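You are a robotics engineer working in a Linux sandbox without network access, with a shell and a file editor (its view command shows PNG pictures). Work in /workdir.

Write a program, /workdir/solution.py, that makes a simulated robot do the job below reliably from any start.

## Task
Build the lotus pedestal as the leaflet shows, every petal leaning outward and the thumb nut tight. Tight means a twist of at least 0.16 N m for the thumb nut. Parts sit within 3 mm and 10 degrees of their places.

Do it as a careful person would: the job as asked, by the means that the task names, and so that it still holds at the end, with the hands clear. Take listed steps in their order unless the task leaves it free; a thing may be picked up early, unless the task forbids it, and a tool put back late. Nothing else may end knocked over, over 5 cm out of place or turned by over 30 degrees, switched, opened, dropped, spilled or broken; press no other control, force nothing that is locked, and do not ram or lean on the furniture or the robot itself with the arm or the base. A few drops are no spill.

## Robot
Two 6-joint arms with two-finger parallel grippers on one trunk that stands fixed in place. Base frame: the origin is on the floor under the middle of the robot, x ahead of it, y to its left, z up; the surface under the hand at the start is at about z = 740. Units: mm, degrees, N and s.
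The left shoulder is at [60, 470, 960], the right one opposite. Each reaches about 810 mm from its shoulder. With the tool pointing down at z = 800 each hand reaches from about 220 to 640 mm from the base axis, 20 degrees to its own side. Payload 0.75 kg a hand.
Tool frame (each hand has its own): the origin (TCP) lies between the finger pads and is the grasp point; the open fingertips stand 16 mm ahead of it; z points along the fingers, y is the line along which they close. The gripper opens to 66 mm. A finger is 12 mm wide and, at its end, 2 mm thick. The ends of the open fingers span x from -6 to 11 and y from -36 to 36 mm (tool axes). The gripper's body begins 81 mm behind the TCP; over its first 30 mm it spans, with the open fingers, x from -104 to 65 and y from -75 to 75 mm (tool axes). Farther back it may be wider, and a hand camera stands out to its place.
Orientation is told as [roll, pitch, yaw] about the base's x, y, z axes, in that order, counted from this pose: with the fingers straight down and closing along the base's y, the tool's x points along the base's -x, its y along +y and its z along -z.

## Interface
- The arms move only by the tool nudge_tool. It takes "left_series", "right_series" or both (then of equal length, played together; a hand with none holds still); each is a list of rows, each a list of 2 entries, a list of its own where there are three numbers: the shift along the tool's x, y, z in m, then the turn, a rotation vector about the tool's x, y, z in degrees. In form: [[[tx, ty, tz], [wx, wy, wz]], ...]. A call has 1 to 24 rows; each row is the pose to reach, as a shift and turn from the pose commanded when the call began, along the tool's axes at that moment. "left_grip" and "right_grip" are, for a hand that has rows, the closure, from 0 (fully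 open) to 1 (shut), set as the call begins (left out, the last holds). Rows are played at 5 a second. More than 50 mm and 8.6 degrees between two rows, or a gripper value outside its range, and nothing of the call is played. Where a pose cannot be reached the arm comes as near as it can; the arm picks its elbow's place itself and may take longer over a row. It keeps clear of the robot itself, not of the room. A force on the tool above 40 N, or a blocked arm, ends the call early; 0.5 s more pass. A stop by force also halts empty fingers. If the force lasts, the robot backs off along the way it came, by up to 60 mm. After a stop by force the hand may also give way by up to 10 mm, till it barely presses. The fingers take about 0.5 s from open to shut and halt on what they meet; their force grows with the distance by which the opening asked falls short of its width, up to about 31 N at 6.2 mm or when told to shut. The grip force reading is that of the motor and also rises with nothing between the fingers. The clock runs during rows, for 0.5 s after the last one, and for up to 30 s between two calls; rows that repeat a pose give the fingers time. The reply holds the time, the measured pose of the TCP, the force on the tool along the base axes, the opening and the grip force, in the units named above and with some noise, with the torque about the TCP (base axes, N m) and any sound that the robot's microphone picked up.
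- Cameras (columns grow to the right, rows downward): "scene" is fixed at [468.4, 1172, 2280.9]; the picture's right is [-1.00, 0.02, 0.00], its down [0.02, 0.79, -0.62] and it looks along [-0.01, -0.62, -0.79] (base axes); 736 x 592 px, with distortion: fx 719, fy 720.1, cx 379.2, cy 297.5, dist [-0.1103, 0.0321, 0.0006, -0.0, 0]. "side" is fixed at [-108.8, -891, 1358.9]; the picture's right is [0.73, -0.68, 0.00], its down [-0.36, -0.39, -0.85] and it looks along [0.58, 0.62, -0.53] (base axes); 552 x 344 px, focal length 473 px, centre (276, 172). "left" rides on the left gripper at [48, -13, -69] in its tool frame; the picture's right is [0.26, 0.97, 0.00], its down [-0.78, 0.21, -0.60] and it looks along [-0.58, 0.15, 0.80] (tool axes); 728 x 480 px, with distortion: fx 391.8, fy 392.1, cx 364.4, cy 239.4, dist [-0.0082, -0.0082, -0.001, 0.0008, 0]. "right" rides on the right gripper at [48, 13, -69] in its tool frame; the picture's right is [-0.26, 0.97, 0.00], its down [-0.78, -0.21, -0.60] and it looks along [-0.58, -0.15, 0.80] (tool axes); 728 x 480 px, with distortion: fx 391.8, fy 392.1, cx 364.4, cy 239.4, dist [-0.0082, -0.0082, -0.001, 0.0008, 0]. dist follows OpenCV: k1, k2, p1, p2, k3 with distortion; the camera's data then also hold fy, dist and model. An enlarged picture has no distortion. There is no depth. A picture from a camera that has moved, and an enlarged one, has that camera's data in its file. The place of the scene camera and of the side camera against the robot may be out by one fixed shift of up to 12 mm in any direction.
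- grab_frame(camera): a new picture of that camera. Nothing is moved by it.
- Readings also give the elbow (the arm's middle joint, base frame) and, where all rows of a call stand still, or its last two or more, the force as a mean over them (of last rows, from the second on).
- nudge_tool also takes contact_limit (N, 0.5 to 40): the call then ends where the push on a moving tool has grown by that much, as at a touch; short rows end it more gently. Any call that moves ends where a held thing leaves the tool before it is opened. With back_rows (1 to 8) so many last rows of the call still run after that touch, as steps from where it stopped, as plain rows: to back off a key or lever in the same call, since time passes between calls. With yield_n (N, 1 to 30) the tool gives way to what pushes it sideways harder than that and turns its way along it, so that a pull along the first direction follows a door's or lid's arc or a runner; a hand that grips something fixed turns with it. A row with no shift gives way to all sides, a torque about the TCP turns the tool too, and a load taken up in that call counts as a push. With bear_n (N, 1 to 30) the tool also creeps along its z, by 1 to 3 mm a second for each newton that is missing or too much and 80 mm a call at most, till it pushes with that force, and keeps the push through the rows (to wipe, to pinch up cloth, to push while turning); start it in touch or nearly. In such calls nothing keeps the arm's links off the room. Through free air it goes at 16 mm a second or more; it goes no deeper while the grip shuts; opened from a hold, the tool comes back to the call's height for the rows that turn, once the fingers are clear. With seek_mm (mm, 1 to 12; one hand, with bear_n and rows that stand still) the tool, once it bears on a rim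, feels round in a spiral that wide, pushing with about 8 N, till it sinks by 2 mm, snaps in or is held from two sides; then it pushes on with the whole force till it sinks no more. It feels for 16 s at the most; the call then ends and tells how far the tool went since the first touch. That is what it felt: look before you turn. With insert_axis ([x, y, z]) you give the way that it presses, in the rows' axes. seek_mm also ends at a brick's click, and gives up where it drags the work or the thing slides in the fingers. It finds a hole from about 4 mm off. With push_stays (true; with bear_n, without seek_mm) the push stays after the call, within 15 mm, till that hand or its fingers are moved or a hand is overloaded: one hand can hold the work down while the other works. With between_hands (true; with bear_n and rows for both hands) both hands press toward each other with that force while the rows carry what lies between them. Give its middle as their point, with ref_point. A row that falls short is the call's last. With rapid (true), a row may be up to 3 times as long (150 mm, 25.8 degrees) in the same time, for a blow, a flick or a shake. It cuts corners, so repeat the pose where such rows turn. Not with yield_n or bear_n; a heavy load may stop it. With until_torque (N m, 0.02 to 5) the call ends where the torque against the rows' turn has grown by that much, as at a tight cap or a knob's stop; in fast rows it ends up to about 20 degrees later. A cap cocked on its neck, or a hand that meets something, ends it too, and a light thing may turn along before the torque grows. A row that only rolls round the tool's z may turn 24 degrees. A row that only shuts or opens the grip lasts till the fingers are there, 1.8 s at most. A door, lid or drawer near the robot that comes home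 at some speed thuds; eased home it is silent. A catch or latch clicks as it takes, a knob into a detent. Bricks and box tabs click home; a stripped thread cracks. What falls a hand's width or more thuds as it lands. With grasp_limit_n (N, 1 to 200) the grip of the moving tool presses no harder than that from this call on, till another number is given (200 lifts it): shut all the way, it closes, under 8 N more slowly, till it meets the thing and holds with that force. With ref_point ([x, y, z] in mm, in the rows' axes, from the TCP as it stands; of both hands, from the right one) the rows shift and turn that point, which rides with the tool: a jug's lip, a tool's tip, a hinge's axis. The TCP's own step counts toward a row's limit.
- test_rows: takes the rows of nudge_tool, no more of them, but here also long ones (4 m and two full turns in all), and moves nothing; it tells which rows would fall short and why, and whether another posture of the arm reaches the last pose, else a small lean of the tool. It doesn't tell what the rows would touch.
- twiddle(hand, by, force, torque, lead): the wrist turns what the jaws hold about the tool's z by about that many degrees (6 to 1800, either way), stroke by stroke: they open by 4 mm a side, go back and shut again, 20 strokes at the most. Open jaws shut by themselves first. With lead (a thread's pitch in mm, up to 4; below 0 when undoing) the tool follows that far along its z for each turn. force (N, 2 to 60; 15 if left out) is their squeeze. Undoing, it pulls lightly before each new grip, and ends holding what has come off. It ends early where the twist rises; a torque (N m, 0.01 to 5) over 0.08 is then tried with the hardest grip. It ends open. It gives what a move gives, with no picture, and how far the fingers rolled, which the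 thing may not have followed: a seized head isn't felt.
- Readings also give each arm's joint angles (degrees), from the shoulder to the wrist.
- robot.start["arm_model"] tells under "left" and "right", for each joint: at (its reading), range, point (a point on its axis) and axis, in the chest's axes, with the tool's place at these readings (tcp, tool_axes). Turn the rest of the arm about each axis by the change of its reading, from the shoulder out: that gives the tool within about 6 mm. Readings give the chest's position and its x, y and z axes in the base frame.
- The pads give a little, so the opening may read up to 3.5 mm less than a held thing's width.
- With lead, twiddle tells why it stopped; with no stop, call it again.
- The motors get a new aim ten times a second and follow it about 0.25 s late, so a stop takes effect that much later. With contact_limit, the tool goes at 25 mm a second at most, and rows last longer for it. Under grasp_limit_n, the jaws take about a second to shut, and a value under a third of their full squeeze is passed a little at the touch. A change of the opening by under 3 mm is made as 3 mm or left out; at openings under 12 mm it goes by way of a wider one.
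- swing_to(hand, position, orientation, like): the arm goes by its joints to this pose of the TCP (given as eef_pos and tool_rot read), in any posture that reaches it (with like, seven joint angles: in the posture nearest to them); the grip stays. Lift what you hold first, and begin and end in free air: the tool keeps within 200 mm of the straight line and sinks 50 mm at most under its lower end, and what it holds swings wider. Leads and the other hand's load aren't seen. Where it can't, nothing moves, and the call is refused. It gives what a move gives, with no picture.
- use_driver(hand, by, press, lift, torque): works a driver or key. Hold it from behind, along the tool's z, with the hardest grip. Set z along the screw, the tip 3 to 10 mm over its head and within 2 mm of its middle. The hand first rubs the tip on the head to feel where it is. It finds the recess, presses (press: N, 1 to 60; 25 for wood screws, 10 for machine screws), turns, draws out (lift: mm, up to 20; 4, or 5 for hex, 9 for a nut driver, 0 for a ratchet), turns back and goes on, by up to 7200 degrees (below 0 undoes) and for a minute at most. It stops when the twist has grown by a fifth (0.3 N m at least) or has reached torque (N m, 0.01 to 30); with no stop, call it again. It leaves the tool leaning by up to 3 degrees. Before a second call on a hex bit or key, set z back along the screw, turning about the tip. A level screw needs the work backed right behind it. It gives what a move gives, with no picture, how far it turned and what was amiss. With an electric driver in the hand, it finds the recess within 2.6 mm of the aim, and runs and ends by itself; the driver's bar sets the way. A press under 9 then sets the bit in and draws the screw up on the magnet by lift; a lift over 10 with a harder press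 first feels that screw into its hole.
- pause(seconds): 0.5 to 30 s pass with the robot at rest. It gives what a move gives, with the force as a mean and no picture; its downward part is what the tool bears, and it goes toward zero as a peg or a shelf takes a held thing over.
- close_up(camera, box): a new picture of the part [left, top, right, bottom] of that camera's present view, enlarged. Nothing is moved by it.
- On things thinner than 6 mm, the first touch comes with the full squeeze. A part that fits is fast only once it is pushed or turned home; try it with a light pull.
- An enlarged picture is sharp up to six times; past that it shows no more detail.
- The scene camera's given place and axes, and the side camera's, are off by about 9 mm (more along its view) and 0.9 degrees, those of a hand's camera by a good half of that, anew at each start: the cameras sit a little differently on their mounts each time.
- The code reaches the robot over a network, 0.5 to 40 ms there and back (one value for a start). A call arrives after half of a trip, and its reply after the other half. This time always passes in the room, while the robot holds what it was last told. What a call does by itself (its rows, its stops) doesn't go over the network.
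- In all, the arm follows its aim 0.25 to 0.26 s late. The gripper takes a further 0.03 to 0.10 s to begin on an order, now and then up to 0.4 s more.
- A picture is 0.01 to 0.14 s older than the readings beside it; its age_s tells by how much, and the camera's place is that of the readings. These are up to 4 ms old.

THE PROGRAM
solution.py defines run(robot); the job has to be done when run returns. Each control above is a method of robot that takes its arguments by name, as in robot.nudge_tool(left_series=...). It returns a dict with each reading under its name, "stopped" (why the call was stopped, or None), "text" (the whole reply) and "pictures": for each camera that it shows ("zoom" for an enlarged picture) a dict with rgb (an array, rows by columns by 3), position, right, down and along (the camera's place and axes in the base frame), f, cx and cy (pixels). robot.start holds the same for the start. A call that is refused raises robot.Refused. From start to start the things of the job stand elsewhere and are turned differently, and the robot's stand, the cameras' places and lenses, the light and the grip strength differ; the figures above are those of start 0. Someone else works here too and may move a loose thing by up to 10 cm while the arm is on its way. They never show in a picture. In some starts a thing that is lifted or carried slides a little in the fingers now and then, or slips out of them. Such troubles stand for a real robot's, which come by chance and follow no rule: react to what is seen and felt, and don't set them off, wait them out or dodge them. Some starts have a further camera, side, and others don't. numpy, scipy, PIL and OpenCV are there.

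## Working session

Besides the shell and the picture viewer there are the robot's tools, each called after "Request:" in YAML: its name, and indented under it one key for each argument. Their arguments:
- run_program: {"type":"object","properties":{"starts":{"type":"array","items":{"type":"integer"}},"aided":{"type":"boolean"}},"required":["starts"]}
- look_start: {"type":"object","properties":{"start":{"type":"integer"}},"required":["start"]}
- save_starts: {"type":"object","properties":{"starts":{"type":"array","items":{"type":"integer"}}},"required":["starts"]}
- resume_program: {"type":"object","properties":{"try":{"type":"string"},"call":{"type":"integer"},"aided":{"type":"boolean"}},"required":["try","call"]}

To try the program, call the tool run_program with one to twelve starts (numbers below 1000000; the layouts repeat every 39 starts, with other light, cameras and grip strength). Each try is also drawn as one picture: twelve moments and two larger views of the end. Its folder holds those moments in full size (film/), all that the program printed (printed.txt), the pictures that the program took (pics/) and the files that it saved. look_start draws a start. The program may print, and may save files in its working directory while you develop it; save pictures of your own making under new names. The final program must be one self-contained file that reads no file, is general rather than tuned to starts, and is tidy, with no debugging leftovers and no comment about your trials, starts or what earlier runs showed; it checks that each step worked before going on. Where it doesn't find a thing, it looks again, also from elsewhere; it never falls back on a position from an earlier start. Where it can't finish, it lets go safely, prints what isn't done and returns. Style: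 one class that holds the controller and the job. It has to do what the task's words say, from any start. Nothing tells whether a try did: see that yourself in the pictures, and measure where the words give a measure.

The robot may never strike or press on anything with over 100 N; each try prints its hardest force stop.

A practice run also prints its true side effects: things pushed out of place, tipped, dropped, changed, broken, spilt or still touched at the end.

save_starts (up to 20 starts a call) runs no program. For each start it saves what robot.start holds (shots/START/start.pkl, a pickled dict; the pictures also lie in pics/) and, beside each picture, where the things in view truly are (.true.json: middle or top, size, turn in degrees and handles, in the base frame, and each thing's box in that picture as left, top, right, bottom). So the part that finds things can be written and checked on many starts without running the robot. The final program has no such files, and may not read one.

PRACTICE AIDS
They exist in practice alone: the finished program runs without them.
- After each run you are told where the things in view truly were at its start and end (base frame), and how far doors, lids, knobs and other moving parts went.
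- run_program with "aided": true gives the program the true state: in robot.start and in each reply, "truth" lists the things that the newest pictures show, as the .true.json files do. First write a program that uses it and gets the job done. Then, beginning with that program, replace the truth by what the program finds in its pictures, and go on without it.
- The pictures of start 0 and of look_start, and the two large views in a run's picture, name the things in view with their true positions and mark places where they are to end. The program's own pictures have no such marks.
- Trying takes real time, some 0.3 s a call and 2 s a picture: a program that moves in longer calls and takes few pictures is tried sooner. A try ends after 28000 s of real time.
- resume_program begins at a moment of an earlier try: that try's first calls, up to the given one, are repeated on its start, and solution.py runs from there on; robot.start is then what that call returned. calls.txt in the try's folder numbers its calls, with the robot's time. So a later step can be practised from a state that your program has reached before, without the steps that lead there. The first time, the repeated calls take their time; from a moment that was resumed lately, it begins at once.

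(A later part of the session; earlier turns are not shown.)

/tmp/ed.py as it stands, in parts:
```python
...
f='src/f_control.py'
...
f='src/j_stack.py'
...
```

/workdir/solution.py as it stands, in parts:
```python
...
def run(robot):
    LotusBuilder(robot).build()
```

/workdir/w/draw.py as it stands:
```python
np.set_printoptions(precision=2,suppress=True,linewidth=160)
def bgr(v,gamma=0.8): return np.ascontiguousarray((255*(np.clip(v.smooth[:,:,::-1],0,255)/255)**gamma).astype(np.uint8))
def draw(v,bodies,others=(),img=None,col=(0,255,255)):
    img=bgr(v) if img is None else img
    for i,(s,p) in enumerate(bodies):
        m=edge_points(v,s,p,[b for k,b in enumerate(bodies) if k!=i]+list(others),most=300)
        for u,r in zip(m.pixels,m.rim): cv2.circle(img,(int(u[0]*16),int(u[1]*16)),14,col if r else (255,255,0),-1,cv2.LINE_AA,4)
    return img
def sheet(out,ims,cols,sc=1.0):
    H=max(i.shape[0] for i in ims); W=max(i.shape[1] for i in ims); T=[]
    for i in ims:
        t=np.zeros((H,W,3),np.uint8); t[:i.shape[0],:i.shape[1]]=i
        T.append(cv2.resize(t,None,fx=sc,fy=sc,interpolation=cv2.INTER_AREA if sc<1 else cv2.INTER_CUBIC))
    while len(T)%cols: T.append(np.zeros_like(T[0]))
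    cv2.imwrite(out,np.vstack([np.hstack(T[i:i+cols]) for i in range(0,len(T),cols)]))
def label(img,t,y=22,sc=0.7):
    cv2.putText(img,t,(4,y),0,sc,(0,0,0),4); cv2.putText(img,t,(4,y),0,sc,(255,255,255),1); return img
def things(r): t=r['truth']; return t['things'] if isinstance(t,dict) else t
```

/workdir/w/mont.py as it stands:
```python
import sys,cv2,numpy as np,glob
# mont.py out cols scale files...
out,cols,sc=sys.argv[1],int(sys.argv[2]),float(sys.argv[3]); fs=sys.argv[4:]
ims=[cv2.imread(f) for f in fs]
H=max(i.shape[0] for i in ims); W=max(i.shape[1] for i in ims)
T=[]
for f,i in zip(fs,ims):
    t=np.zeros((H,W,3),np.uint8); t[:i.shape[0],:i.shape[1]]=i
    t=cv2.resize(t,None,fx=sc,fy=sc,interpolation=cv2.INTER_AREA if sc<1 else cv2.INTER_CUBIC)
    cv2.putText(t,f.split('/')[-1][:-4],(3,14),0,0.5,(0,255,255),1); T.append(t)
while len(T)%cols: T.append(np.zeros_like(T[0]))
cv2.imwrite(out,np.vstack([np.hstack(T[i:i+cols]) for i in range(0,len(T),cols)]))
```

```bash
cd /workdir && cat src/f_control.py
```

```text
# ---------------------------------------------------------------- the robot at work

class LotusBuilder:
    """Drives both arms, keeps track of what is on the table, and builds the pedestal."""

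    def __init__(self, robot):
        self.robot = robot
        self.arms = {side: Record(name=name, side=side, offsets=np.zeros(6), mount=np.eye(4), way=np.zeros(6, int),
                                  learnt_lag=np.zeros((2, 6)), lens=robot.start["pictures"][name], load=None)
                     for name, side in (("left", 1), ("right", -1))}
        self.things = []
        self.fixtures, self.mirages = [], []
        self.base = self.table = self.table_size = None
        self.searches, self.setbacks, self.twist, self.clock = 0, 0, 0.0, 0.0
        self.dice = np.random.default_rng(1)
        self.take_in(robot.start)
        for arm in self.arms.values():
            self.lose_aim(arm)

    # ------------------------------------------------------------ readings

    def take_in(self, reply):
        """Keeps the readings; the tool's pose refines the coarser joint angles."""
        self.clock = reply["time_s"]
        for arm in self.arms.values():
            joints = np.delete(np.array(reply[f"{arm.name}_joint angles"], float), 2)
            pose = reading_pose(reply[f"{arm.name}_eef_pos"], reply[f"{arm.name}_tool_rot"])
            arm.read = least_squares(lambda q: np.r_[step_between(pose, tool_of(arm.side, q)), 2 * (q - joints)],
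                                     joints, rounds=1)
            arm.width, arm.moment = reply[f"{arm.name}_width"], reply[f"{arm.name}_moment"][2]
            arm.bearing = reply[f"{arm.name}_ft_force"][2]
            if arm.load and arm.width < 0.4 * arm.load.width:
                arm.load = None
        return reply

    def joints(self, arm):
        return arm.read + arm.offsets

    def tool(self, arm):
        return tool_of(arm.side, self.joints(arm))

    def other(self, arm):
        return self.arms[-arm.side]

    def reach(self, arm, pose):
        """The joints that truly put the tool at the pose, or None."""
        joints = joints_of(arm.side, pose)
        if joints is None or (joints - arm.offsets < LOWEST).any() or (joints - arm.offsets > HIGHEST).any():
            return None
        return joints

    # ------------------------------------------------------------ moving

    def lag(self, arm, read, way):
        return (usual_lag(arm.side, read) + arm.learnt_lag)[way, np.arange(6)]

    def lose_aim(self, arm):
        """After a stop, the commanded joints can only be guessed."""
        arm.aim = arm.read + usual_lag(arm.side, arm.read).mean(0)
        arm.anchored = False

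    def anchor(self, arm):
        """Makes the commanded joints known again, by a swing to where the arm is."""
        pose = tool_of(arm.side, arm.aim)
        r = (pose @ turn(Y * 180))[:3, :3]
        rotation = [bearing([r[2, 2], r[2, 1]]), -float(np.degrees(np.arcsin(r[2, 0]))), bearing(r[:2, 0])]
        try:
            self.take_in(self.robot.swing_to(hand=arm.name, position=pose[:3, 3].tolist(), orientation=rotation,
                                             like=np.insert(arm.aim, 2, 0).tolist()))
            arm.anchored = True
        except self.robot.Refused:
            pass

    def play(self, aims, width=None, **options):
        """Plays rows of commanded joints, given for each side; False if the robot stopped short."""
        count = max(len(rows) for rows in aims.values())
        for side in aims if width is not None else ():
            options[f"{self.arms[side].name}_grip"] = float(np.clip(1 - width / 66, 0, 1))
        for first in range(0, count, 22):
            chunks = {side: [rows[min(k, len(rows) - 1)] for k in range(first, min(first + 22, count))]
                      for side, rows in aims.items()}
            for side, chunk in chunks.items():
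                back = inverse(tool_of(side, self.arms[side].aim))
                steps = [back @ tool_of(side, joints) for joints in chunk]
                options[f"{self.arms[side].name}_series"] = [[(s[:3, 3] / 1000).tolist(), turn_of(s).tolist()]
                                                             for s in steps]
            reply = self.take_in(self.robot.nudge_tool(**options))
            if reply["stopped"] or "out of reach" in reply["text"]:
                for arm in self.arms.values():
                    self.lose_aim(arm)
                return False
            for side, chunk in chunks.items():
                self.arms[side].aim = chunk[-1]
        return True

    def rows_for(self, arm, route, pace):
        """Commanded joints along a route of true joints, at up to pace mm a row, leading each joint's friction."""
        route = np.array([arm.read] + [joints - arm.offsets for joints in route])
        dense = subdivided(route, 3)
        poses = [tool_of(arm.side, joints) for joints in dense]
        steps = np.array([step_between(a, b) for a, b in zip(poses, poses[1:])])
        effort = np.maximum(np.linalg.norm(steps[:, :3], axis=1), 5.7 * np.linalg.norm(steps[:, 3:], axis=1))
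        effort = np.r_[0, np.cumsum(np.maximum(effort, 3 * np.abs(np.diff(dense, axis=0)).max(1)) + 1e-6)]
        shares = np.r_[0.4, np.ones(int(max(effort[-1] / pace + 0.3, 0))), 0.3] if effort[-1] > 3 else np.ones(1)
        marks = np.cumsum(shares) / shares.sum() * effort[-1]
        rows, before, aim = [], arm.read, arm.aim
        for joints in np.array([np.interp(marks, effort, column) for column in dense.T]).T:
            moving = np.abs(joints - before) > 0.02
            arm.way = np.where(moving, joints < before, arm.way)
            before = np.where(moving, joints, before)
            aim = np.where(moving, joints + self.lag(arm, joints, arm.way), aim)
            rows.append(aim)
        return self.within_limits(arm, rows)

    def within_limits(self, arm, rows):
        """The rows, with more between those that lie too far apart."""
        checked, waiting = [arm.aim], list(rows)
        while waiting:
            step = step_between(tool_of(arm.side, checked[-1]), tool_of(arm.side, waiting[0]))
            if norm(step[:3]) < 48.5 and norm(step[3:]) < 8.2:
                checked.append(waiting.pop(0))
            else:
                waiting.insert(0, (checked[-1] + waiting[0]) / 2)
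        return checked[1:]

    def follow(self, routes, pace=42.0, free=True, **options):
        """Moves arms along routes of true joints; in free air, it learns how far each joint trails."""
        before = {side: self.arms[side].read for side in routes}
        done = self.play({side: self.rows_for(self.arms[side], route, pace) for side, route in routes.items()},
                         **options)
        for arm in [self.arms[side] for side in routes if done and free and self.arms[side].anchored]:
            surprise = np.clip(arm.aim - arm.read - self.lag(arm, arm.read, arm.way), -0.6, 0.6)
            went = (arm.read - before[arm.side]) * (1 - 2 * arm.way) > 0.25
            arm.learnt_lag[arm.way, np.arange(6)] += 0.08 * surprise * went
        return done

    def line(self, arm, start, end):
        """Joints along the straight line between two tool poses, or None if it leaves the arm's reach."""
        step = step_between(start, end)
        parts = np.linspace(0, 1, 2 + int(max(norm(step[:3]) / 12, norm(step[3:]) / 5)))[1:]
        route = [self.reach(arm, moved(start, step * part)) for part in parts]
        if any(joints is None for joints in route) or (len(route) > 1 and np.abs(np.diff(route, axis=0)).max() > 40):
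            return None
        return route

    def glide(self, arm, pose, pace=25.0, free=True, **options):
        """Moves the tool straight to the pose."""
        route = self.line(arm, self.tool(arm), pose)
        return route is not None and self.follow({arm.side: route}, pace, free, **options)

    def settle(self, arm, pose, point=(4, 0, 14), tolerance=0.9, tries=3):
        """Creeps until a point of the tool is where the pose puts it; tells how far off it stays."""
        goal = joints_of(arm.side, pose)
        for remaining in range(tries, -1, -1):
            here = carry(self.tool(arm), point)
            miss = norm((here - carry(pose, point)) * [1, 1, 0.6])
            if miss < tolerance or not remaining or goal is None:
                return miss
            error = goal - self.joints(arm)
            effect = [norm(carry(tool_of(arm.side, self.joints(arm) + step), point) - here) for step in np.diag(error)]
            moving = (np.array(effect) > tolerance / 2) | (np.abs(error) > 0.8)
            way = np.where(moving, error < 0, arm.way)
            turned_back = arm.read + error + 0.85 * self.lag(arm, arm.read, way) + 0.15 * (arm.aim - arm.read)
            aim = np.where(way != arm.way, turned_back, arm.aim + 0.85 * error * moving)
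            arm.way = way
            self.play({arm.side: self.within_limits(arm, [aim])})

    def touch_down(self, arm, pose):
        """Glides to a pose low over the table; tells how far it had to rise for the fingertips not to bear on it."""
        self.glide(arm, pose, 9, free=False)
        if arm.bearing < 9:
            return 0.0
        rise = np.clip(self.tool(arm)[2, 3] + 0.3 - pose[2, 3], 0, 4)
        self.glide(arm, shift(Z * rise) @ pose, 9, free=False)
        return rise

    def grip(self, arm, width, force=200):
        """Opens or shuts the jaws to a width, with no more than that force; tells the width that they reached."""
        self.play({arm.side: [arm.aim]}, width, grasp_limit_n=force)
        return arm.width

    def strain(self, arm, joints):
        """A cost for postures near the joints' limits or with a twisted wrist."""
        read = joints - arm.offsets
        room = np.minimum(read - LOWEST, HIGHEST - read)
        return float((np.clip(1 - room / 22, 0, 1) ** 2).sum() + (read[3] / 150) ** 2 + (read[5] / 300) ** 2)

    def ranked(self, arm, options):
        """Those options whose tool pose is in reach, cheapest first, with the posture's strain counted in.

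        After several setbacks in a row, chance has a say too, so that the same thing isn't tried over and over.
        """
        reached = [(option, self.reach(arm, option.pose)) for option in options]
        whim = np.clip(0.4 * (self.setbacks - 2), 0, 2)
        for option, joints in reached:
            option.cost += np.inf if joints is None else self.strain(arm, joints) + whim * self.dice.random()
        return sorted((option for option, joints in reached if joints is not None), key=lambda option: option.cost)

    # ------------------------------------------------------------ keeping clear

    def hand_bodies(self, side, pose, width):
        return [(PALM_SOLIDS[side], pose)] + [(FINGER_SOLIDS[sign], pose @ shift(Y * sign * width / 2))
                                              for sign in (1, -1)]

    def arm_bodies(self, arm, joints, width=None):
        """The palm, the two fingers, the forearm and, unless a width is given, what the hand holds."""
        pose = tool_of(arm.side, joints)
        elbow = elbow_of(arm.side, joints)
        bodies = self.hand_bodies(arm.side, pose, arm.width if width is None else width)
        bodies.append((FOREARM_SOLID, frame(elbow, pose[:3, 3] - HAND * pose[:3, 2] - elbow, Z)))
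        if arm.load and width is None:
            bodies.append((arm.load.kind.solid, pose @ arm.load.hold))
        return bodies

    def obstacles(self, arm=None, spare=()):
        """All but the table that is in an arm's way, leaving out the spared things."""
        bodies = [(thing.kind.solid, thing.pose) for thing in self.things if not is_one_of(thing, spare)]
        return self.fixtures + bodies + (self.arm_bodies(self.other(arm), self.joints(self.other(arm))) if arm else [])

    def clearance(self, bodies, obstacles, enough=30.0, table=True):
        gap = enough
        for body in bodies:
            if table:
                gap = min(gap, (body[0].dots @ body[1][2, :3]).min() + body[1][2, 3] - TABLE)
            for obstacle in obstacles:
                gap = gap_between(body, obstacle, gap) if gap > 0 else gap
        return gap

    def room_for(self, arm, poses, width, obstacles, enough=10.0):
        """The least gap around a hand at these poses. Its body needs more, and its fingertips may meet the table."""
        gap = enough
        for pose in poses:
            joints = self.reach(arm, pose)
            if joints is None:
                return -np.inf
            palm, *fingers, forearm = self.arm_bodies(arm, joints, width)
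            if self.clearance(fingers, []) < -1.0:
                return -1.0
            gap = self.clearance(fingers, obstacles, gap, table=False)
            gap = self.clearance([palm, forearm], obstacles, gap + 4) - 4 if gap > 0 else gap
            if gap <= 0:
                break
        return gap

    def route_is_clear(self, arm, route, obstacles, ends, margin):
        """Whether a route keeps a margin, which may shrink toward the gaps at its two ends."""
        dense = subdivided(route, np.array([2.5, 2.5, 2.5, 5, 5, 8]))
        places = np.array([carry(tool_of(arm.side, joints), [[0, 0, 0], [0, 75, -90]]) for joints in dense])
        gone = np.r_[0, np.cumsum(np.linalg.norm(np.diff(places, axis=0), axis=2).max(1))] * margin / 150
        margins = np.minimum(margin, np.minimum(ends[0] + gone, ends[1] + gone[-1] - gone) - 3)
        order = np.argsort((np.arange(len(dense)) * 0.618) % 1)
        return all(self.clearance(self.arm_bodies(arm, dense[k]), obstacles, max(margins[k], 0) + 1) >= margins[k]
                   for k in order)

    def peril(self, arm, route):
        """How long a route keeps a load over the leaflet or the table's edge, where it would be lost if it fell."""
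        places = np.array([tool_of(arm.side, joints)[:3, 3] for joints in subdivided(route, 6)])
        perilous = self.edge_room(places) < 50
        for leaflet in self.all_of(LEAFLET):
            local = carry(inverse(leaflet.pose), places)
            perilous |= (local[:, 0] > -15) & (np.abs(local[:, 1]) < 240)
        return np.linalg.norm(np.diff(places, axis=0), axis=1) @ perilous[1:]

    def route_to(self, arm, goal):
        """A clear route of joints to the goal: direct, or by way of higher poses. None if there is none."""
        start, obstacles = self.joints(arm), self.obstacles(arm)
        ends = [self.clearance(self.arm_bodies(arm, joints), obstacles) for joints in (start, goal)]

        def exits(joints):
            pose = tool_of(arm.side, joints)
            toward = unit((shoulder_of(arm.side) - pose[:3, 3]) * [1, 1, 0])
            ways = [-70 * pose[:3, 2], 60 * Z + 15 * toward, 140 * Z + 50 * toward, 230 * Z + 110 * toward,
                    110 * Z - 25 * toward, 70 * Z + 90 * arm.side * Y] + [70 * Z - 190 * X] * bool(arm.load)
            found = [self.reach(arm, shift(way) @ pose) for way in ways]
            return [[]] + [[via] for via in found if via is not None and np.abs(via - joints).max() < 100]

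        middles = [[], [np.r_[(start + goal)[0] / 2, -10, 95, (start + goal)[3] / 2, 70, (start + goal)[5] / 2]],
                   [np.r_[start[0], -10, 95, start[3:]], np.r_[goal[0], -10, 95, goal[3:]]]]
        routes = [np.array([start, *out, *middle, *into, goal])
                  for out in exits(start) for middle in middles for into in exits(goal)]
        routes.sort(key=lambda route: np.abs(np.diff(route, axis=0) * [5, 5, 5, 3, 3, 3]).max(1).sum() + 5 * len(route)
                    + (3 * self.peril(arm, route) if arm.load else 0))
        return next((route[1:] for margin in (22, 10) for route in routes
                     if self.route_is_clear(arm, route, obstacles, ends, margin)), None)

    def edge_away(self, arm):
        """Moves a hemmed-in hand a short way, to where it has more room; False if it isn't or it can't."""
        here, obstacles = self.tool(arm), self.obstacles(arm)

        def gap(joints):
            return self.clearance(self.arm_bodies(arm, joints), obstacles, 45)

        now = gap(self.joints(arm))
        ways = [np.array(way) - 1.0 for way in np.ndindex(3, 3, 3) if way != (1, 1, 1) and now < 22]
        lines = [self.line(arm, here, shift(unit(way) * far) @ here) for way in ways for far in (22, 55)]
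        found = [(gap(line[-1]), line) for line in lines if line]
        for end, line in sorted(found, key=lambda entry: -entry[0]):
            if end > now + 5 and min(gap(joints) for joints in line) > min(now, 8) - 1.5:
                return self.follow({arm.side: line}, 18, False)
        return False

    def travel(self, arm, pose, **options):
        """Takes the tool to the pose by a clear route."""
        goal = self.reach(arm, pose)
        if goal is None or self.clearance(self.arm_bodies(arm, goal), self.obstacles(arm), 4) < 3:
            return False
        route = self.route_to(arm, goal)
        if route is None and self.edge_away(arm):
            route = self.route_to(arm, goal)
        if route is not None and not arm.anchored:
            self.anchor(arm)
        return route is not None and self.follow({arm.side: route}, 36.0 if arm.load else 45.0, **options)

    def bring(self, arm, pose, **options):
        """Travels to the pose; if need be, the other hand makes way first."""
        return self.travel(arm, pose, **options) or self.park(self.other(arm)) and self.travel(arm, pose, **options)

    def park(self, arm):
        return self.travel(arm, frame([400, 400 * arm.side, 1020], -Z, heading(180 - 12 * arm.side)))

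    # ------------------------------------------------------------ looking

    def place_view(self, view):
        """Gives a view its camera's true pose."""
        arm = self.arms[view.side]
        view.pose = (tool_of(arm.side, view.read + arm.offsets) @ inverse(tool_of(arm.side, view.read))
                     @ view.reported @ arm.mount)

    def covers(self, arm, pose=None, own=True):
        """The shapes of a hand that hide things from a camera."""
        pose = self.tool(arm) if pose is None else pose
        fingers = [(FINGER_COVERS[sign], pose @ shift(Y * sign * arm.width / 2)) for sign in (1, -1)]
        return fingers if own else fingers + [(PALM_COVERS[arm.side], pose)]

    def camera(self, arm, pose=None):
        """The view that the hand's camera has from a tool pose, without a picture."""
        pose = self.tool(arm) if pose is None else pose
        return Record(pose=pose @ camera_mount(arm.side) @ arm.mount, f=arm.lens["f"],
                      middle=np.array([arm.lens["cx"], arm.lens["cy"]]), size=np.array(arm.lens["rgb"].shape[1::-1]),
                      covers=self.covers(arm, pose) + self.covers(self.other(arm), own=False))

    def look(self, arm, points=None, margin=8.0):
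        """A picture from the hand's camera; given points, enlarged to them and margin mm around."""
        camera, box = self.camera(arm), None
        if points is not None:
            pixels = np.clip(project(camera, points), 0, camera.size)
            rim = margin * camera.f / norm(np.mean(points, axis=0) - camera.pose[:3, 3])
            share = max(((np.ptp(pixels, axis=0) + 2 * rim) / camera.size).max(), 0.2)
            if share < 0.85:
                half = camera.size * share / 2
                middle = np.clip((pixels.min(0) + pixels.max(0)) / 2, half, camera.size - half)
                box = [int(edge) for edge in np.r_[middle - half, middle + half]]
        if box:
            view = make_view(self.robot.close_up(camera=arm.name, box=box)["pictures"]["zoom"])
        else:
            view = make_view(self.robot.grab_frame(camera=arm.name)["pictures"][arm.name])
        view.side, view.read, view.covers = arm.side, arm.read, camera.covers
        self.place_view(view)
        return view

    def looking_pose(self, arm, target, azimuth, rise, distance, roll=0.0, row=130):
        """The tool pose whose camera sees the target in that picture row, from that direction.

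        Without roll, the camera is on top of the hand and the picture is level.
        """
        sight = -heading(azimuth, rise)
        camera = frame(target - distance * sight, sight, heading(azimuth + 90)) @ turn(Z * roll)
        tip = np.degrees(np.arctan((row - arm.lens["cy"]) / arm.lens["f"]))
        return camera @ turn(X * tip) @ inverse(camera_mount(arm.side) @ arm.mount)

    def look_at(self, arm, points, wishes, spare=(), frame_points=None):
        """Goes to see points from the best of the wished (cost, azimuth, rise, distance) places; a view or None."""
        target = np.mean(points, axis=0)
        other = self.other(arm)
        screens = self.shapes(spare) + self.covers(other, own=False)
        screens += [(other.load.kind.shape, self.tool(other) @ other.load.hold)] if other.load else []
        options = []
        for cost, azimuth, rise, distance in wishes:
            poses = [self.looking_pose(arm, target, azimuth, rise, distance, roll) for roll in range(-180, 180, 30)]
            blocked = hidden(self.camera(arm, poses[0]), points, screens).mean()
            options += [Record(cost=cost + 4 * blocked, pose=pose) for pose in poses]
        options = self.ranked(arm, options)
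        for option in options:
            option.cost += np.abs(self.reach(arm, option.pose) - self.joints(arm)).max() / 200
        obstacles = self.obstacles(arm)
        clear = (option.pose for option in sorted(options, key=lambda option: option.cost)
                 if self.room_for(arm, [option.pose], 66, obstacles, 16) >= 16)
        if any(self.travel(arm, pose, width=None if arm.load else 66) for pose in islice(clear, 6)):
            return self.look(arm, frame_points)
        return None

    def azimuth_of(self, arm, point):
        """The direction in which the arm's shoulder lies from a point."""
        return bearing(shoulder_of(arm.side) - point)
```

```bash
cd /workdir && awk '$2>=440 && $2<=510' runs/037_start58/calls.txt | tr '\n' ';' ; echo; ls runs/037_start58/pics | grep png | tr '\n' ' ' | cut -c1-2500; echo; cat runs/037_start58/pics/$(ls runs/037_start58/pics | grep json | sed -n 100p) | cut -c1-700; cat w/tail.py
```

```text
287 441.2 s nudge_tool;288 442.0 s nudge_tool;289 442.7 s nudge_tool;290 443.7 s nudge_tool;291 444.6 s nudge_tool;292 446.2 s nudge_tool;293 446.9 s nudge_tool;294 446.9 s close_up;295 448.4 s nudge_tool;296 448.5 s close_up;297 452.2 s nudge_tool;298 453.1 s nudge_tool;299 455.4 s nudge_tool;300 455.4 s close_up;301 460.1 s nudge_tool;302 460.1 s close_up;303 461.5 s nudge_tool;304 462.3 s nudge_tool;305 463.0 s nudge_tool;306 464.4 s nudge_tool;307 465.5 s nudge_tool;308 465.5 s close_up;309 466.6 s nudge_tool;310 468.1 s nudge_tool;311 468.1 s close_up;312 471.6 s nudge_tool;313 471.6 s grab_frame;314 475.7 s nudge_tool;315 475.7 s grab_frame;316 482.8 s nudge_tool;317 482.9 s close_up;318 484.3 s nudge_tool;319 485.1 s nudge_tool;320 486.4 s nudge_tool;321 487.4 s nudge_tool;322 488.5 s nudge_tool;323 488.6 s grab_frame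;324 490.2 s nudge_tool;325 492.5 s nudge_tool;326 492.5 s close_up;327 496.9 s nudge_tool;328 497.9 s nudge_tool;329 500.3 s nudge_tool;330 500.3 s close_up;331 503.8 s nudge_tool;332 503.9 s close_up;333 505.7 s pause;334 507.8 s nudge_tool;335 507.8 s close_up;336 509.0 s nudge_tool;337 510.0 s nudge_tool;
000_left.png 000_right.png 000_scene.png 000_side.png 008_left.png 011_left.png 013_left.png 017_left.png 019_left.png 022_left.png 028_right.png 030_right.png 033_right.png 035_right.png 039_right.png 042_right.png 044_right.png 050_left.png 055_right.png 057_right.png 061_right.png 063_right.png 066_right.png 068_right.png 070_right.png 076_left.png 078_left.png 082_left.png 084_left.png 086_left.png 089_left.png 091_left.png 094_left.png 096_zoom.png 1002_right.png 1004_right.png 1006_right.png 1008_right.png 1010_right.png 1013_zoom.png 1015_zoom.png 1018_left.png 1020_left.png 1023_left.png 1025_left.png 1027_left.png 1029_left.png 102_left.png 1031_left.png 1035_right.png 1037_right.png 1040_right.png 1042_right.png 1044_right.png 1046_right.png 1049_right.png 104_zoom.png 1052_zoom.png 1054_zoom.png 1057_left.png 1059_left.png 1062_left.png 1064_left.png 1066_left.png 1068_left.png 1070_left.png 1074_right.png 1076_right.png 1079_right.png 107_zoom.png 1081_right.png 1083_right.png 1085_right.png 1087_right.png 108_left.png 1090_zoom.png 1092_zoom.png 1095_left.png 1098_left.png 1101_left.png 1103_left.png 1105_left.png 1107_left.png 1109_left.png 1113_right.png 1115_right.png 1118_right.png 1120_right.png 1122_right.png 1124_right.png 1126_right.png 1129_zoom.png 1131_zoom.png 1134_left.png 1136_left.png 1139_left.png 1141_left.png 1143_left.png 1145_left.png 1147_left.png 1151_right.png 1153_right.png 1157_right.png 1159_right.png 1161_right.png 1163_right.png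 1165_right.png 1168_zoom.png 1170_zoom.png 1173_left.png 1175_left.png 1178_left.png 1180_left.png 1182_left.png 1184_left.png 1186_left.png 1190_right.png 1192_right.png 1195_right.png 1197_right.png 1199_right.png 119_zoom.png 1201_right.png 1203_right.png 1206_zoom.png 1208_zoom.png 1209_right.png 1212_left.png 1215_left.png 1218_left.png 121_left.png 1220_left.png 1222_left.png 1224_left.png 1226_left.png 1230_right.png 1232_right.png 1235_right.png 1237_right.png 1239_right.png 1241_right.png 1243_right.png 1246_zoom.png 1248_zoom.png 124_zoom.png 1251_left.png 1253_left.png 1256_left.png 1258_left.png 1260_left.png 1262_left.png 1264_left.png 1268_right.png 1270_right.png 1273_right.png 1275_right.png 1278_right.png 1280_right.png 1282_right.png 1285_zoom.png 1287_zoom.png 1290_left.png 1292_left.png 1295_left.png 1297_left.png 1299_left.png 1301_left.png 1303_left.png 1307_right.png 1309_right.png 130_zoom.png 1312_right.png 1314_right.png 1316_right.png 1318_right.png 1320_right.png 

{"position": [275.5, 185.5, 1120.9], "right": [0.3422, 0.9395, -0.016], "down": [0.9069, -0.3258, 0.2671], "along": [0.2458, -0.1059, -0.9635], "f": 391.8, "cx": 364.4, "cy": 239.4, "fy": 392.1, "dist": [-0.0082, -0.0082, -0.001, 0.0008, 0], "model": "radial", "age_s": 0.033}


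# ======================= development harness
import pickle, time, sys, os, traceback
exec(open('/workdir/w/draw.py').read())
class Spy:
    def __init__(s,robot): s.r=robot; s.start=robot.start; s.Refused=robot.Refused; s.log=[]; s.n=0; s.last=robot.start; s.truth=robot.start.get('truth'); s.t0=time.time()
    def __getattr__(s,name):
        def call(**kw):
            if name not in('grab_frame','close_up'): flush_snaps()
            s.n+=1; r=getattr(s.r,name)(**kw); e={k:v for k,v in r.items() if k not in('pictures','truth')}; e['call']=name; e['n']=s.n
            e['kw']={k:(v if 'series' not in k else len(v)) for k,v in kw.items()}; s.log.append(e)
            if 'time_s' in r: s.last=r
            if 'truth' in r: s.truth=r['truth']
            if r.get('stopped'): note('STOPPED',name,r['stopped'])
            for line in r.get('text','').split('\n'):
                if 'out of reach' in line: note('SHORT',line[-110:])
            for line in r.get('text','').split('\n'):
                if 'sound' in line or 'heard' in line: note('SOUND',line)
            return r
        return call
LOG=open('log.txt','w'); SPY=None; VIEWS=[]; PENDING=[]; B=None; STACKN=[]; KINDS={k.name:k for k in [BASE,LEAFLET,*RACKS,*LOOSE]}
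def short(x):
    if isinstance(x,(float,np.floating)): return f'{x:.2f}'
    if isinstance(x,np.ndarray): return short(np.r_[x[:3,3],turn_of(x)]) if x.shape==(4,4) else '['+' '.join(f'{v:.1f}' for v in x.ravel()[:8])+']'
    if isinstance(x,Record):
        if hasattr(x,'smooth'): return f'view{getattr(x,"n","")}'
        if hasattr(x,'name'): return x.name
        if hasattr(x,'rise'): return f'sup={x.support:.2f} share={x.share:.2f} rise={x.rise:.1f}'
        if hasattr(x,'kind') and hasattr(x,'pose'): return f'{getattr(x.kind,"name","")}@{short(x.pose[:3,3])}'
        return '{'+' '.join(f'{k}={short(v)}' for k,v in vars(x).items() if k in('style','cost','room','drop','width','opening','worth','change'))+'}'
    if isinstance(x,(list,tuple)): return '('+','.join(short(v) for v in x[:6])+')'
    return str(x)
def note(*a):
    print(f"[{SPY.n} {SPY.last['time_s']:.0f}s]"+' '*len(STACKN),*[short(x) for x in a],file=LOG,flush=True)
def world(b):
    return dict(things=[(t.kind.name,t.pose,t.seat) for t in b.things],loads={s:(a.load.kind.name,a.load.hold,a.load.width,a.load.final) for s,a in b.arms.items() if a.load},table=b.table,table_size=b.table_size,
                arms={s:{k:v for k,v in vars(a).items() if k not in('lens','load')} for s,a in b.arms.items()})
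def flush_snaps():
    while PENDING:
        v,V=PENDING.pop(0); V['world']=world(B); V['true_pose']=v.pose
        if v.smooth is None or B.table is None: continue
        bodies=B.shapes()+[(a.load.kind.shape,B.tool(a)@a.load.hold) for a in B.arms.values() if a.load]
        cv2.imwrite(f'd{v.n:04d}.jpg',label(draw(v,bodies),f'{v.n} {V["tag"]}'),[1,80])
_look=LotusBuilder.look
def look(self,arm,*a,**k):
    v=_look(self,arm,*a,**k); v.n=SPY.n
    V=dict(n=SPY.n,side=arm.side,read=arm.read,pose=v.pose,reported=v.reported,f=v.f,middle=v.middle,tools={s:self.tool(x) for s,x in self.arms.items()},widths={s:x.width for s,x in self.arms.items()},truth=SPY.truth,tag=STACKN[-1] if STACKN else None,before=world(self))
    VIEWS.append(V); PENDING.append((v,V))
    return v
LotusBuilder.look=look
_play=LotusBuilder.play
def play(self,aims,*a,**k):
    r=_play(self,aims,*a,**k); SPY.log[-1]['aim']={s:a.aim.copy() for s,a in self.arms.items()}; SPY.log[-1]['read']={s:a.read.copy() for s,a in self.arms.items()}; SPY.log[-1]['tag']=STACKN[-1] if STACKN else None
    return r
LotusBuilder.play=play
def traced(name,enter):
    f=getattr(LotusBuilder,name)
    def g(self,*a,**k):
        if enter: note('>',name,*a[:3]); STACKN.append(name)
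        t0=time.process_time(); h=[x.load.hold for x in a[:1] if name=='measure_load' and x.load]
        try: r=f(self,*a,**k)
        except Exception as e:
            if not getattr(e,'told',0): note('!!',name,repr(e)); e.told=1; flush_snaps()
            raise
        finally:
            if enter: STACKN.pop()
        dt=time.process_time()-t0
        if not enter: note(name,*[x for x in a[:1] if isinstance(x,Record)],'->',r,*([step_between(h[0],a[0].load.hold)] if h and a[0].load else []),*([f'cpu {dt:.0f}'] if dt>3 else []))
        return r
    setattr(LotusBuilder,name,g)
for n in 'slide_rack put_back calibrate tour_base survey search_for look_over unplug inspect take lay_down push count_petals put_on_post confirm_seated arrange_base shift_base hand_over insert confirm_petal set_on_stud turn_nut straddle tighten fetch locate_base'.split():
    if hasattr(LotusBuilder,n): traced(n,True)
for n in 'plan_hub_grasp plan_petal_grasp measure_load true_view lower peck settle grip sits_on_stud edge_away anchor add identify_afresh sight_nut plan_push stands_on_ring petal_in touch_down track_racks'.split(): traced(n,False)
_advance=LotusBuilder.advance; CHECK={}
def advance(self,kind):
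    CHECK[SPY.n]=world(self); dump(self)
    return _advance(self,kind)
LotusBuilder.advance=advance
def dump(b):
    pickle.dump(SPY.log,open('log.pkl','wb')); pickle.dump(dict(views=VIEWS,checks=CHECK,cal={s:(a.offsets,a.mount) for s,a in b.arms.items()}),open('views.pkl','wb'))
def restore(b,W):
    b.things=[Record(kind=KINDS[n],pose=p,home=p,drawn=False,seat=s,failures=0) for n,p,s in W['things']]; b.base=b.all_of(BASE)[0]; b.table,b.table_size=W['table'],W['table_size']
    b.fixtures=[(WALL_SOLID,b.table),(PLATFORM_SOLID,np.eye(4))]
    for s,a in b.arms.items():
        vars(a).update({k:v for k,v in W['arms'][s].items() if k not in('read','width')}); l=W['loads'].get(s); a.load=l and Record(kind=KINDS[l[0]],hold=l[1],width=l[2],final=l[3],tries=0)
def run(robot):
    global SPY,B
    SPY=Spy(robot)
    if 'arm_model' not in robot.start or robot.start.get('time_s',1)>0:
        SPY.start=SPY.last=dict(robot.pause(seconds=0.5)); SPY.start['pictures']={c:pickle.load(open('/workdir/shots/0/start.pkl','rb'))['pictures'][c] for c in('left','right')}
    B=b=LotusBuilder(SPY)
    try: experiment(b)
    except RuntimeError as e: print('gave up:',e)
    except Exception: print(traceback.format_exc()[-500:]); note(traceback.format_exc())
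    flush_snaps(); dump(b)
    print('built',len(b.built())-1,'calls',SPY.n,'sim',SPY.last['time_s'],'real',round(time.time()-SPY.t0),'cpu',round(time.process_time()))
_meetings=LotusBuilder.meetings
def meetings(self,arm):
    for m in _meetings(self,arm): note('meeting',arm,'->',m); yield m
    note('meeting',arm,'-> None')
LotusBuilder.meetings=meetings
```

```bash
cd /workdir && P=runs/037_start58/pics && python3 w/mont.py /tmp/m.png 3 0.62 $P/313_*.png $P/315_*.png $P/317_*.png $P/323_*.png $P/326_*.png $P/330_*.png $P/332_*.png $P/335_*.png $(ls $P/3[4-6]?_*.png | head -4)
```

```text
[ WARN:0@0.025] global loadsave.cpp:275 findDecoder imread_('runs/037_start58/pics/313_*.png'): can't open/read file: check file path/integrity
[ WARN:0@0.025] global loadsave.cpp:275 findDecoder imread_('runs/037_start58/pics/315_*.png'): can't open/read file: check file path/integrity
[ WARN:0@0.025] global loadsave.cpp:275 findDecoder imread_('runs/037_start58/pics/317_*.png'): can't open/read file: check file path/integrity
[ WARN:0@0.039] global loadsave.cpp:275 findDecoder imread_('runs/037_start58/pics/326_*.png'): can't open/read file: check file path/integrity
[ WARN:0@0.039] global loadsave.cpp:275 findDecoder imread_('runs/037_start58/pics/330_*.png'): can't open/read file: check file path/integrity
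[ WARN:0@0.050] global loadsave.cpp:275 findDecoder imread_('runs/037_start58/pics/335_*.png'): can't open/read file: check file path/integrity
Traceback (most recent call last):
  File "/workdir/w/mont.py", line 5, in <module>
    H=max(i.shape[0] for i in ims); W=max(i.shape[1] for i in ims)
  File "/workdir/w/mont.py", line 5, in <genexpr>
    H=max(i.shape[0] for i in ims); W=max(i.shape[1] for i in ims)
          ^^^^^^^
AttributeError: 'NoneType' object has no attribute 'shape'
```

View /tmp/m.png

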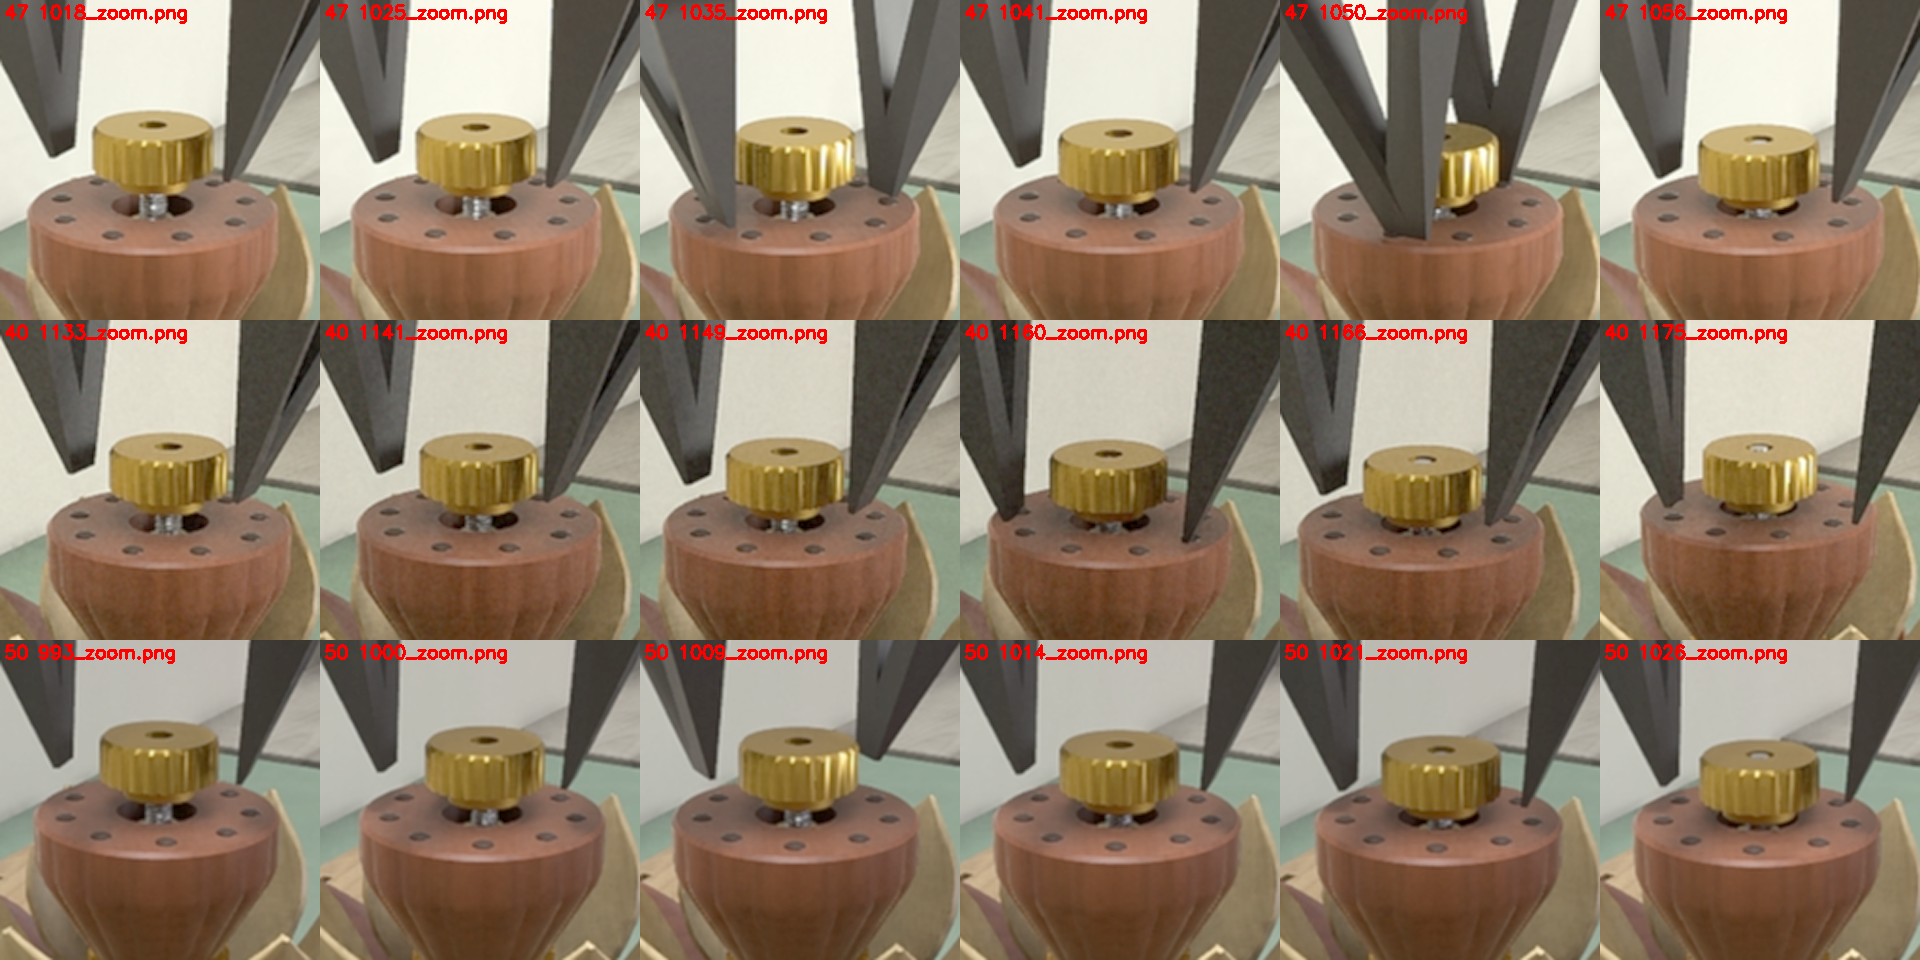

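```bash
cd /workdir && P=runs/037_start58/pics && ls $P | grep png | sort -n | awk -F_ '$1>=290 && $1<=370' | tr '\n' ' '; echo; awk '$1>=290 && $1<=370 && ($4=="close_up"||$4=="grab_frame"){printf "%s:%s:%s ", $1,$2,substr($4,1,1)}' runs/037_start58/calls.txt
cat > w/seq.py <<'E'
import sys,os,subprocess
# seq.py run t0 t1 cols scale : the pictures that a try took between two times
d='runs/'+sys.argv[1]; t0,t1=map(float,sys.argv[2:4])
calls=[l.split() for l in open(d+'/calls.txt')]; calls=[c for c in calls if c[3] in('close_up','grab_frame')]
pics=sorted([f for f in os.listdir(d+'/pics') if f.endswith('png') and not f.startswith('000')],key=lambda f:int(f.split('_')[0]))
print(len(calls),len(pics))
sel=[(c,p) for c,p in zip(calls,pics) if t0<=float(c[1])<=t1]
print([(c[0],c[1],p) for c,p in sel])
subprocess.run(['python3','w/mont.py','/tmp/m.png',sys.argv[4],sys.argv[5]]+[d+'/pics/'+p for c,p in sel])
E
python3 w/seq.py 037_start58 470 530 3 0.62
```

```text
290_zoom.png 294_zoom.png 298_zoom.png 300_zoom.png 305_zoom.png 308_zoom.png 310_left.png 312_zoom.png 319_zoom.png 323_zoom.png 332_zoom.png 334_zoom.png 338_zoom.png 340_zoom.png 347_zoom.png 350_zoom.png 352_left.png 354_left.png 356_zoom.png 363_left.png 366_zoom.png 370_zoom.png 
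294:446.9:c 296:448.5:c 300:455.4:c 302:460.1:c 308:465.5:c 311:468.1:c 313:471.6:g 315:475.7:g 317:482.9:c 323:488.6:g 326:492.5:c 330:500.3:c 332:503.9:c 335:507.8:c 339:512.3:c 341:516.1:c 352:538.1:c 355:540.7:c 357:543.2:c 359:545.2:c 362:547.6:c 363:547.7:g 365:551.0:c 556 556
[('313', '471.6', '352_left.png'), ('315', '475.7', '354_left.png'), ('317', '482.9', '356_zoom.png'), ('323', '488.6', '363_left.png'), ('326', '492.5', '366_zoom.png'), ('330', '500.3', '370_zoom.png'), ('332', '503.9', '372_zoom.png'), ('335', '507.8', '375_zoom.png'), ('339', '512.3', '379_zoom.png'), ('341', '516.1', '382_zoom.png')]
```

View /tmp/m.png

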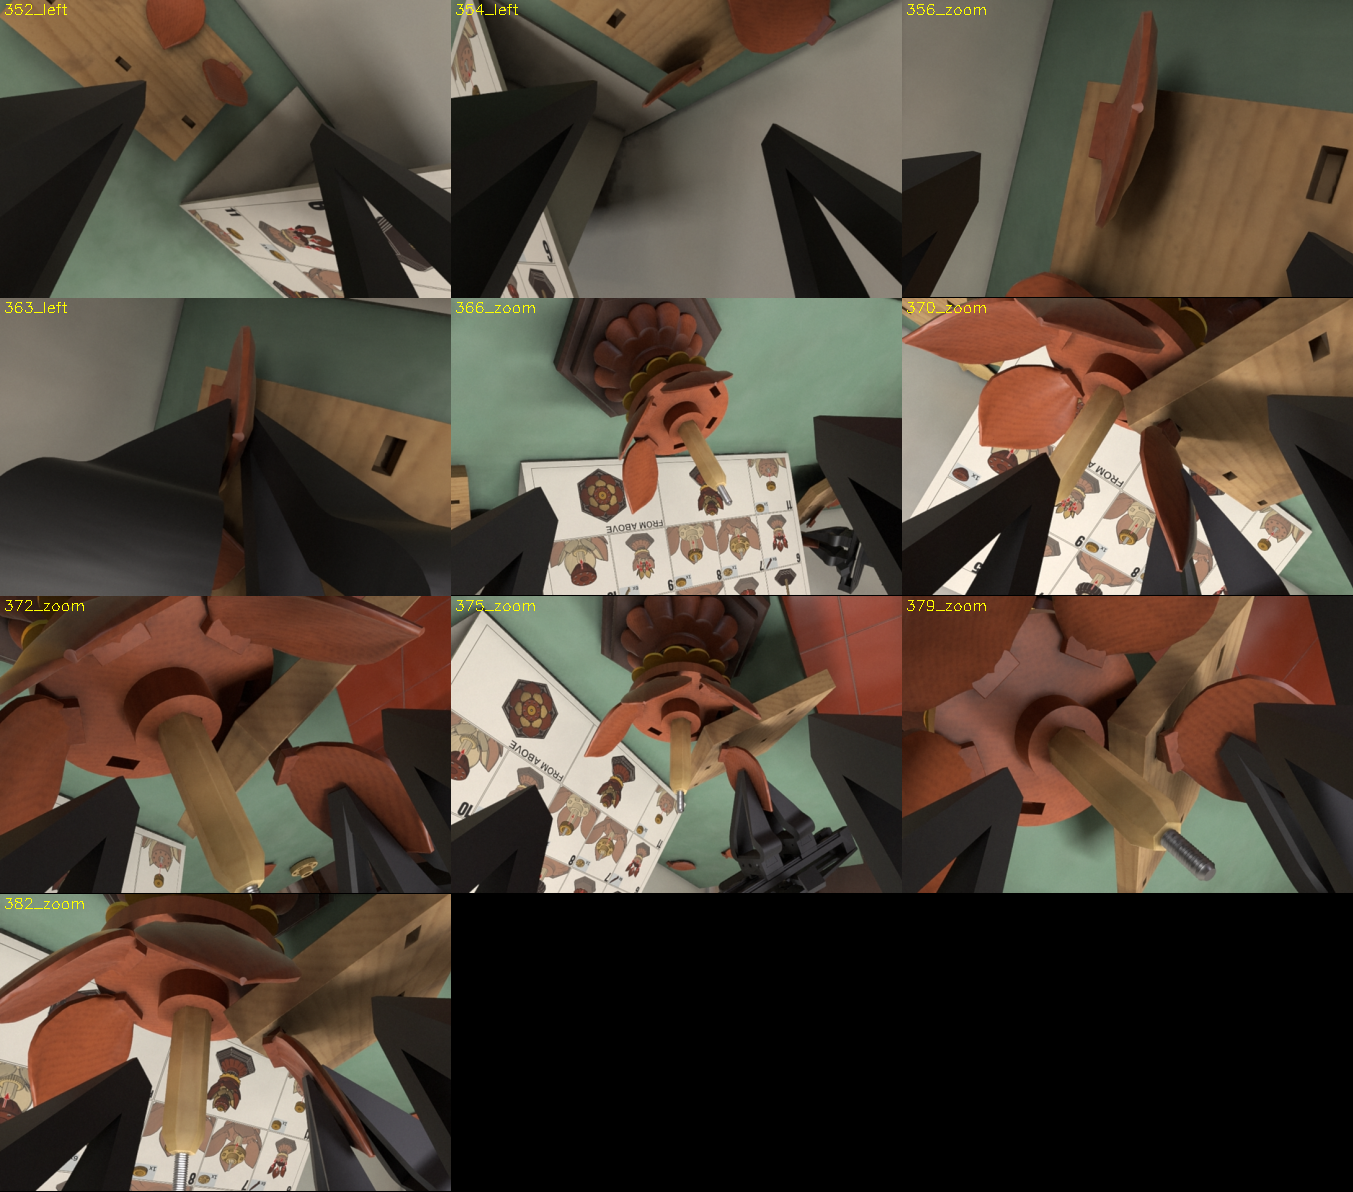

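```bash
cd /workdir && nproc && python3 - <<'E'
import cv2,numpy as np
a=[cv2.imread(f'runs/037_start{s}/film.png')[600:] for s in (55,56)]
cv2.imwrite('/tmp/m.png',np.vstack(a))
E
ls runs/037_start55/film
```

```text
2
00_0s.png
01_52s.png
02_107s.png
03_204s.png
04_320s.png
05_497s.png
06_808s.png
07_1000s.png
08_1248s.png
09_1555s.png
10_1919s.png
11_2333s.png
```

View /tmp/m.png

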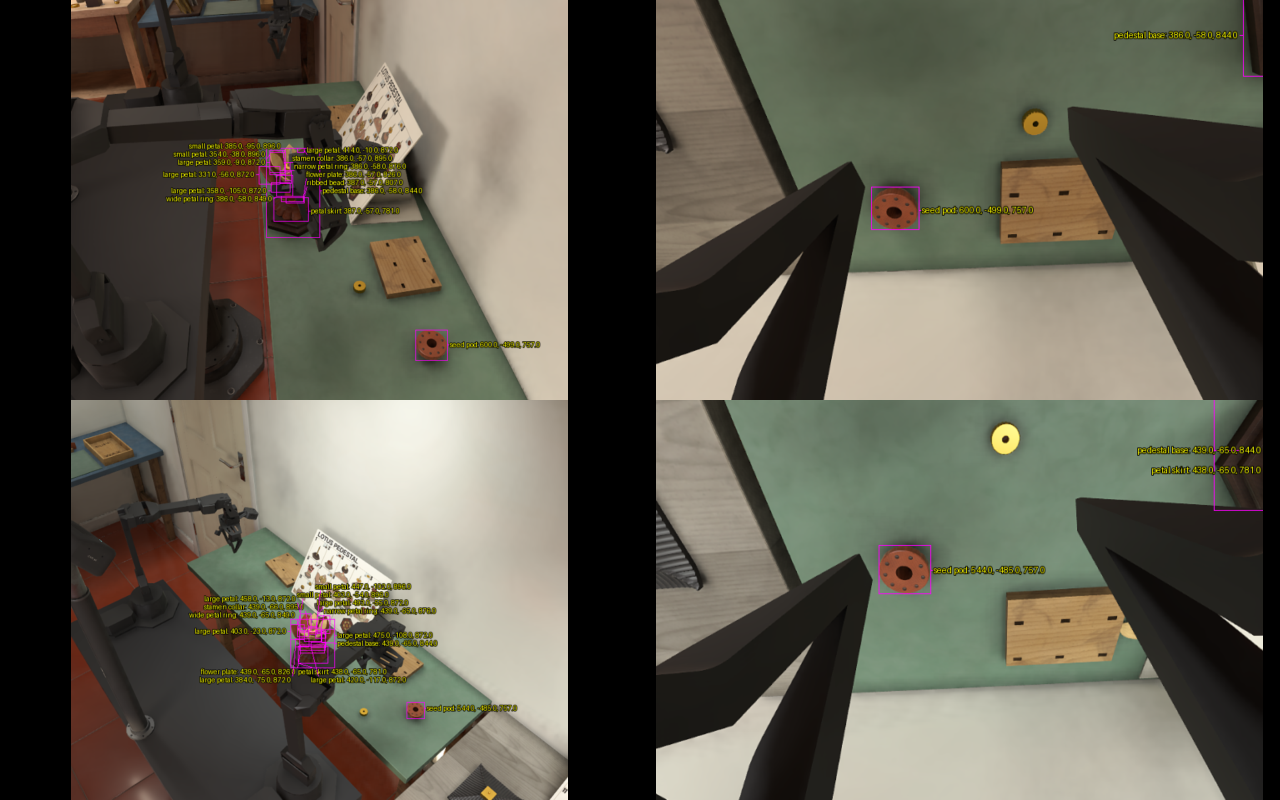

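```bash
cd /workdir && python3 w/seq.py 037_start55 960 1032 5 0.45 | cut -c1-1500; cp /tmp/m.png /tmp/m1.png; python3 w/seq.py 037_start56 1255 1312 4 0.5 | cut -c1-900; cp /tmp/m.png /tmp/m2.png
```

```text
444 444
[('644', '982.8', '696_zoom.png'), ('649', '988.5', '701_zoom.png'), ('654', '1000.9', '707_zoom.png'), ('672', '1018.1', '725_zoom.png'), ('675', '1020.4', '728_zoom.png'), ('678', '1024.8', '731_zoom.png'), ('680', '1029.4', '733_zoom.png')]
318 318
[('793', '1278.4', '851_right.png'), ('795', '1283.5', '853_right.png'), ('799', '1295.8', '857_right.png'), ('801', '1300.7', '859_right.png'), ('805', '1309.0', '863_right.png')]
```

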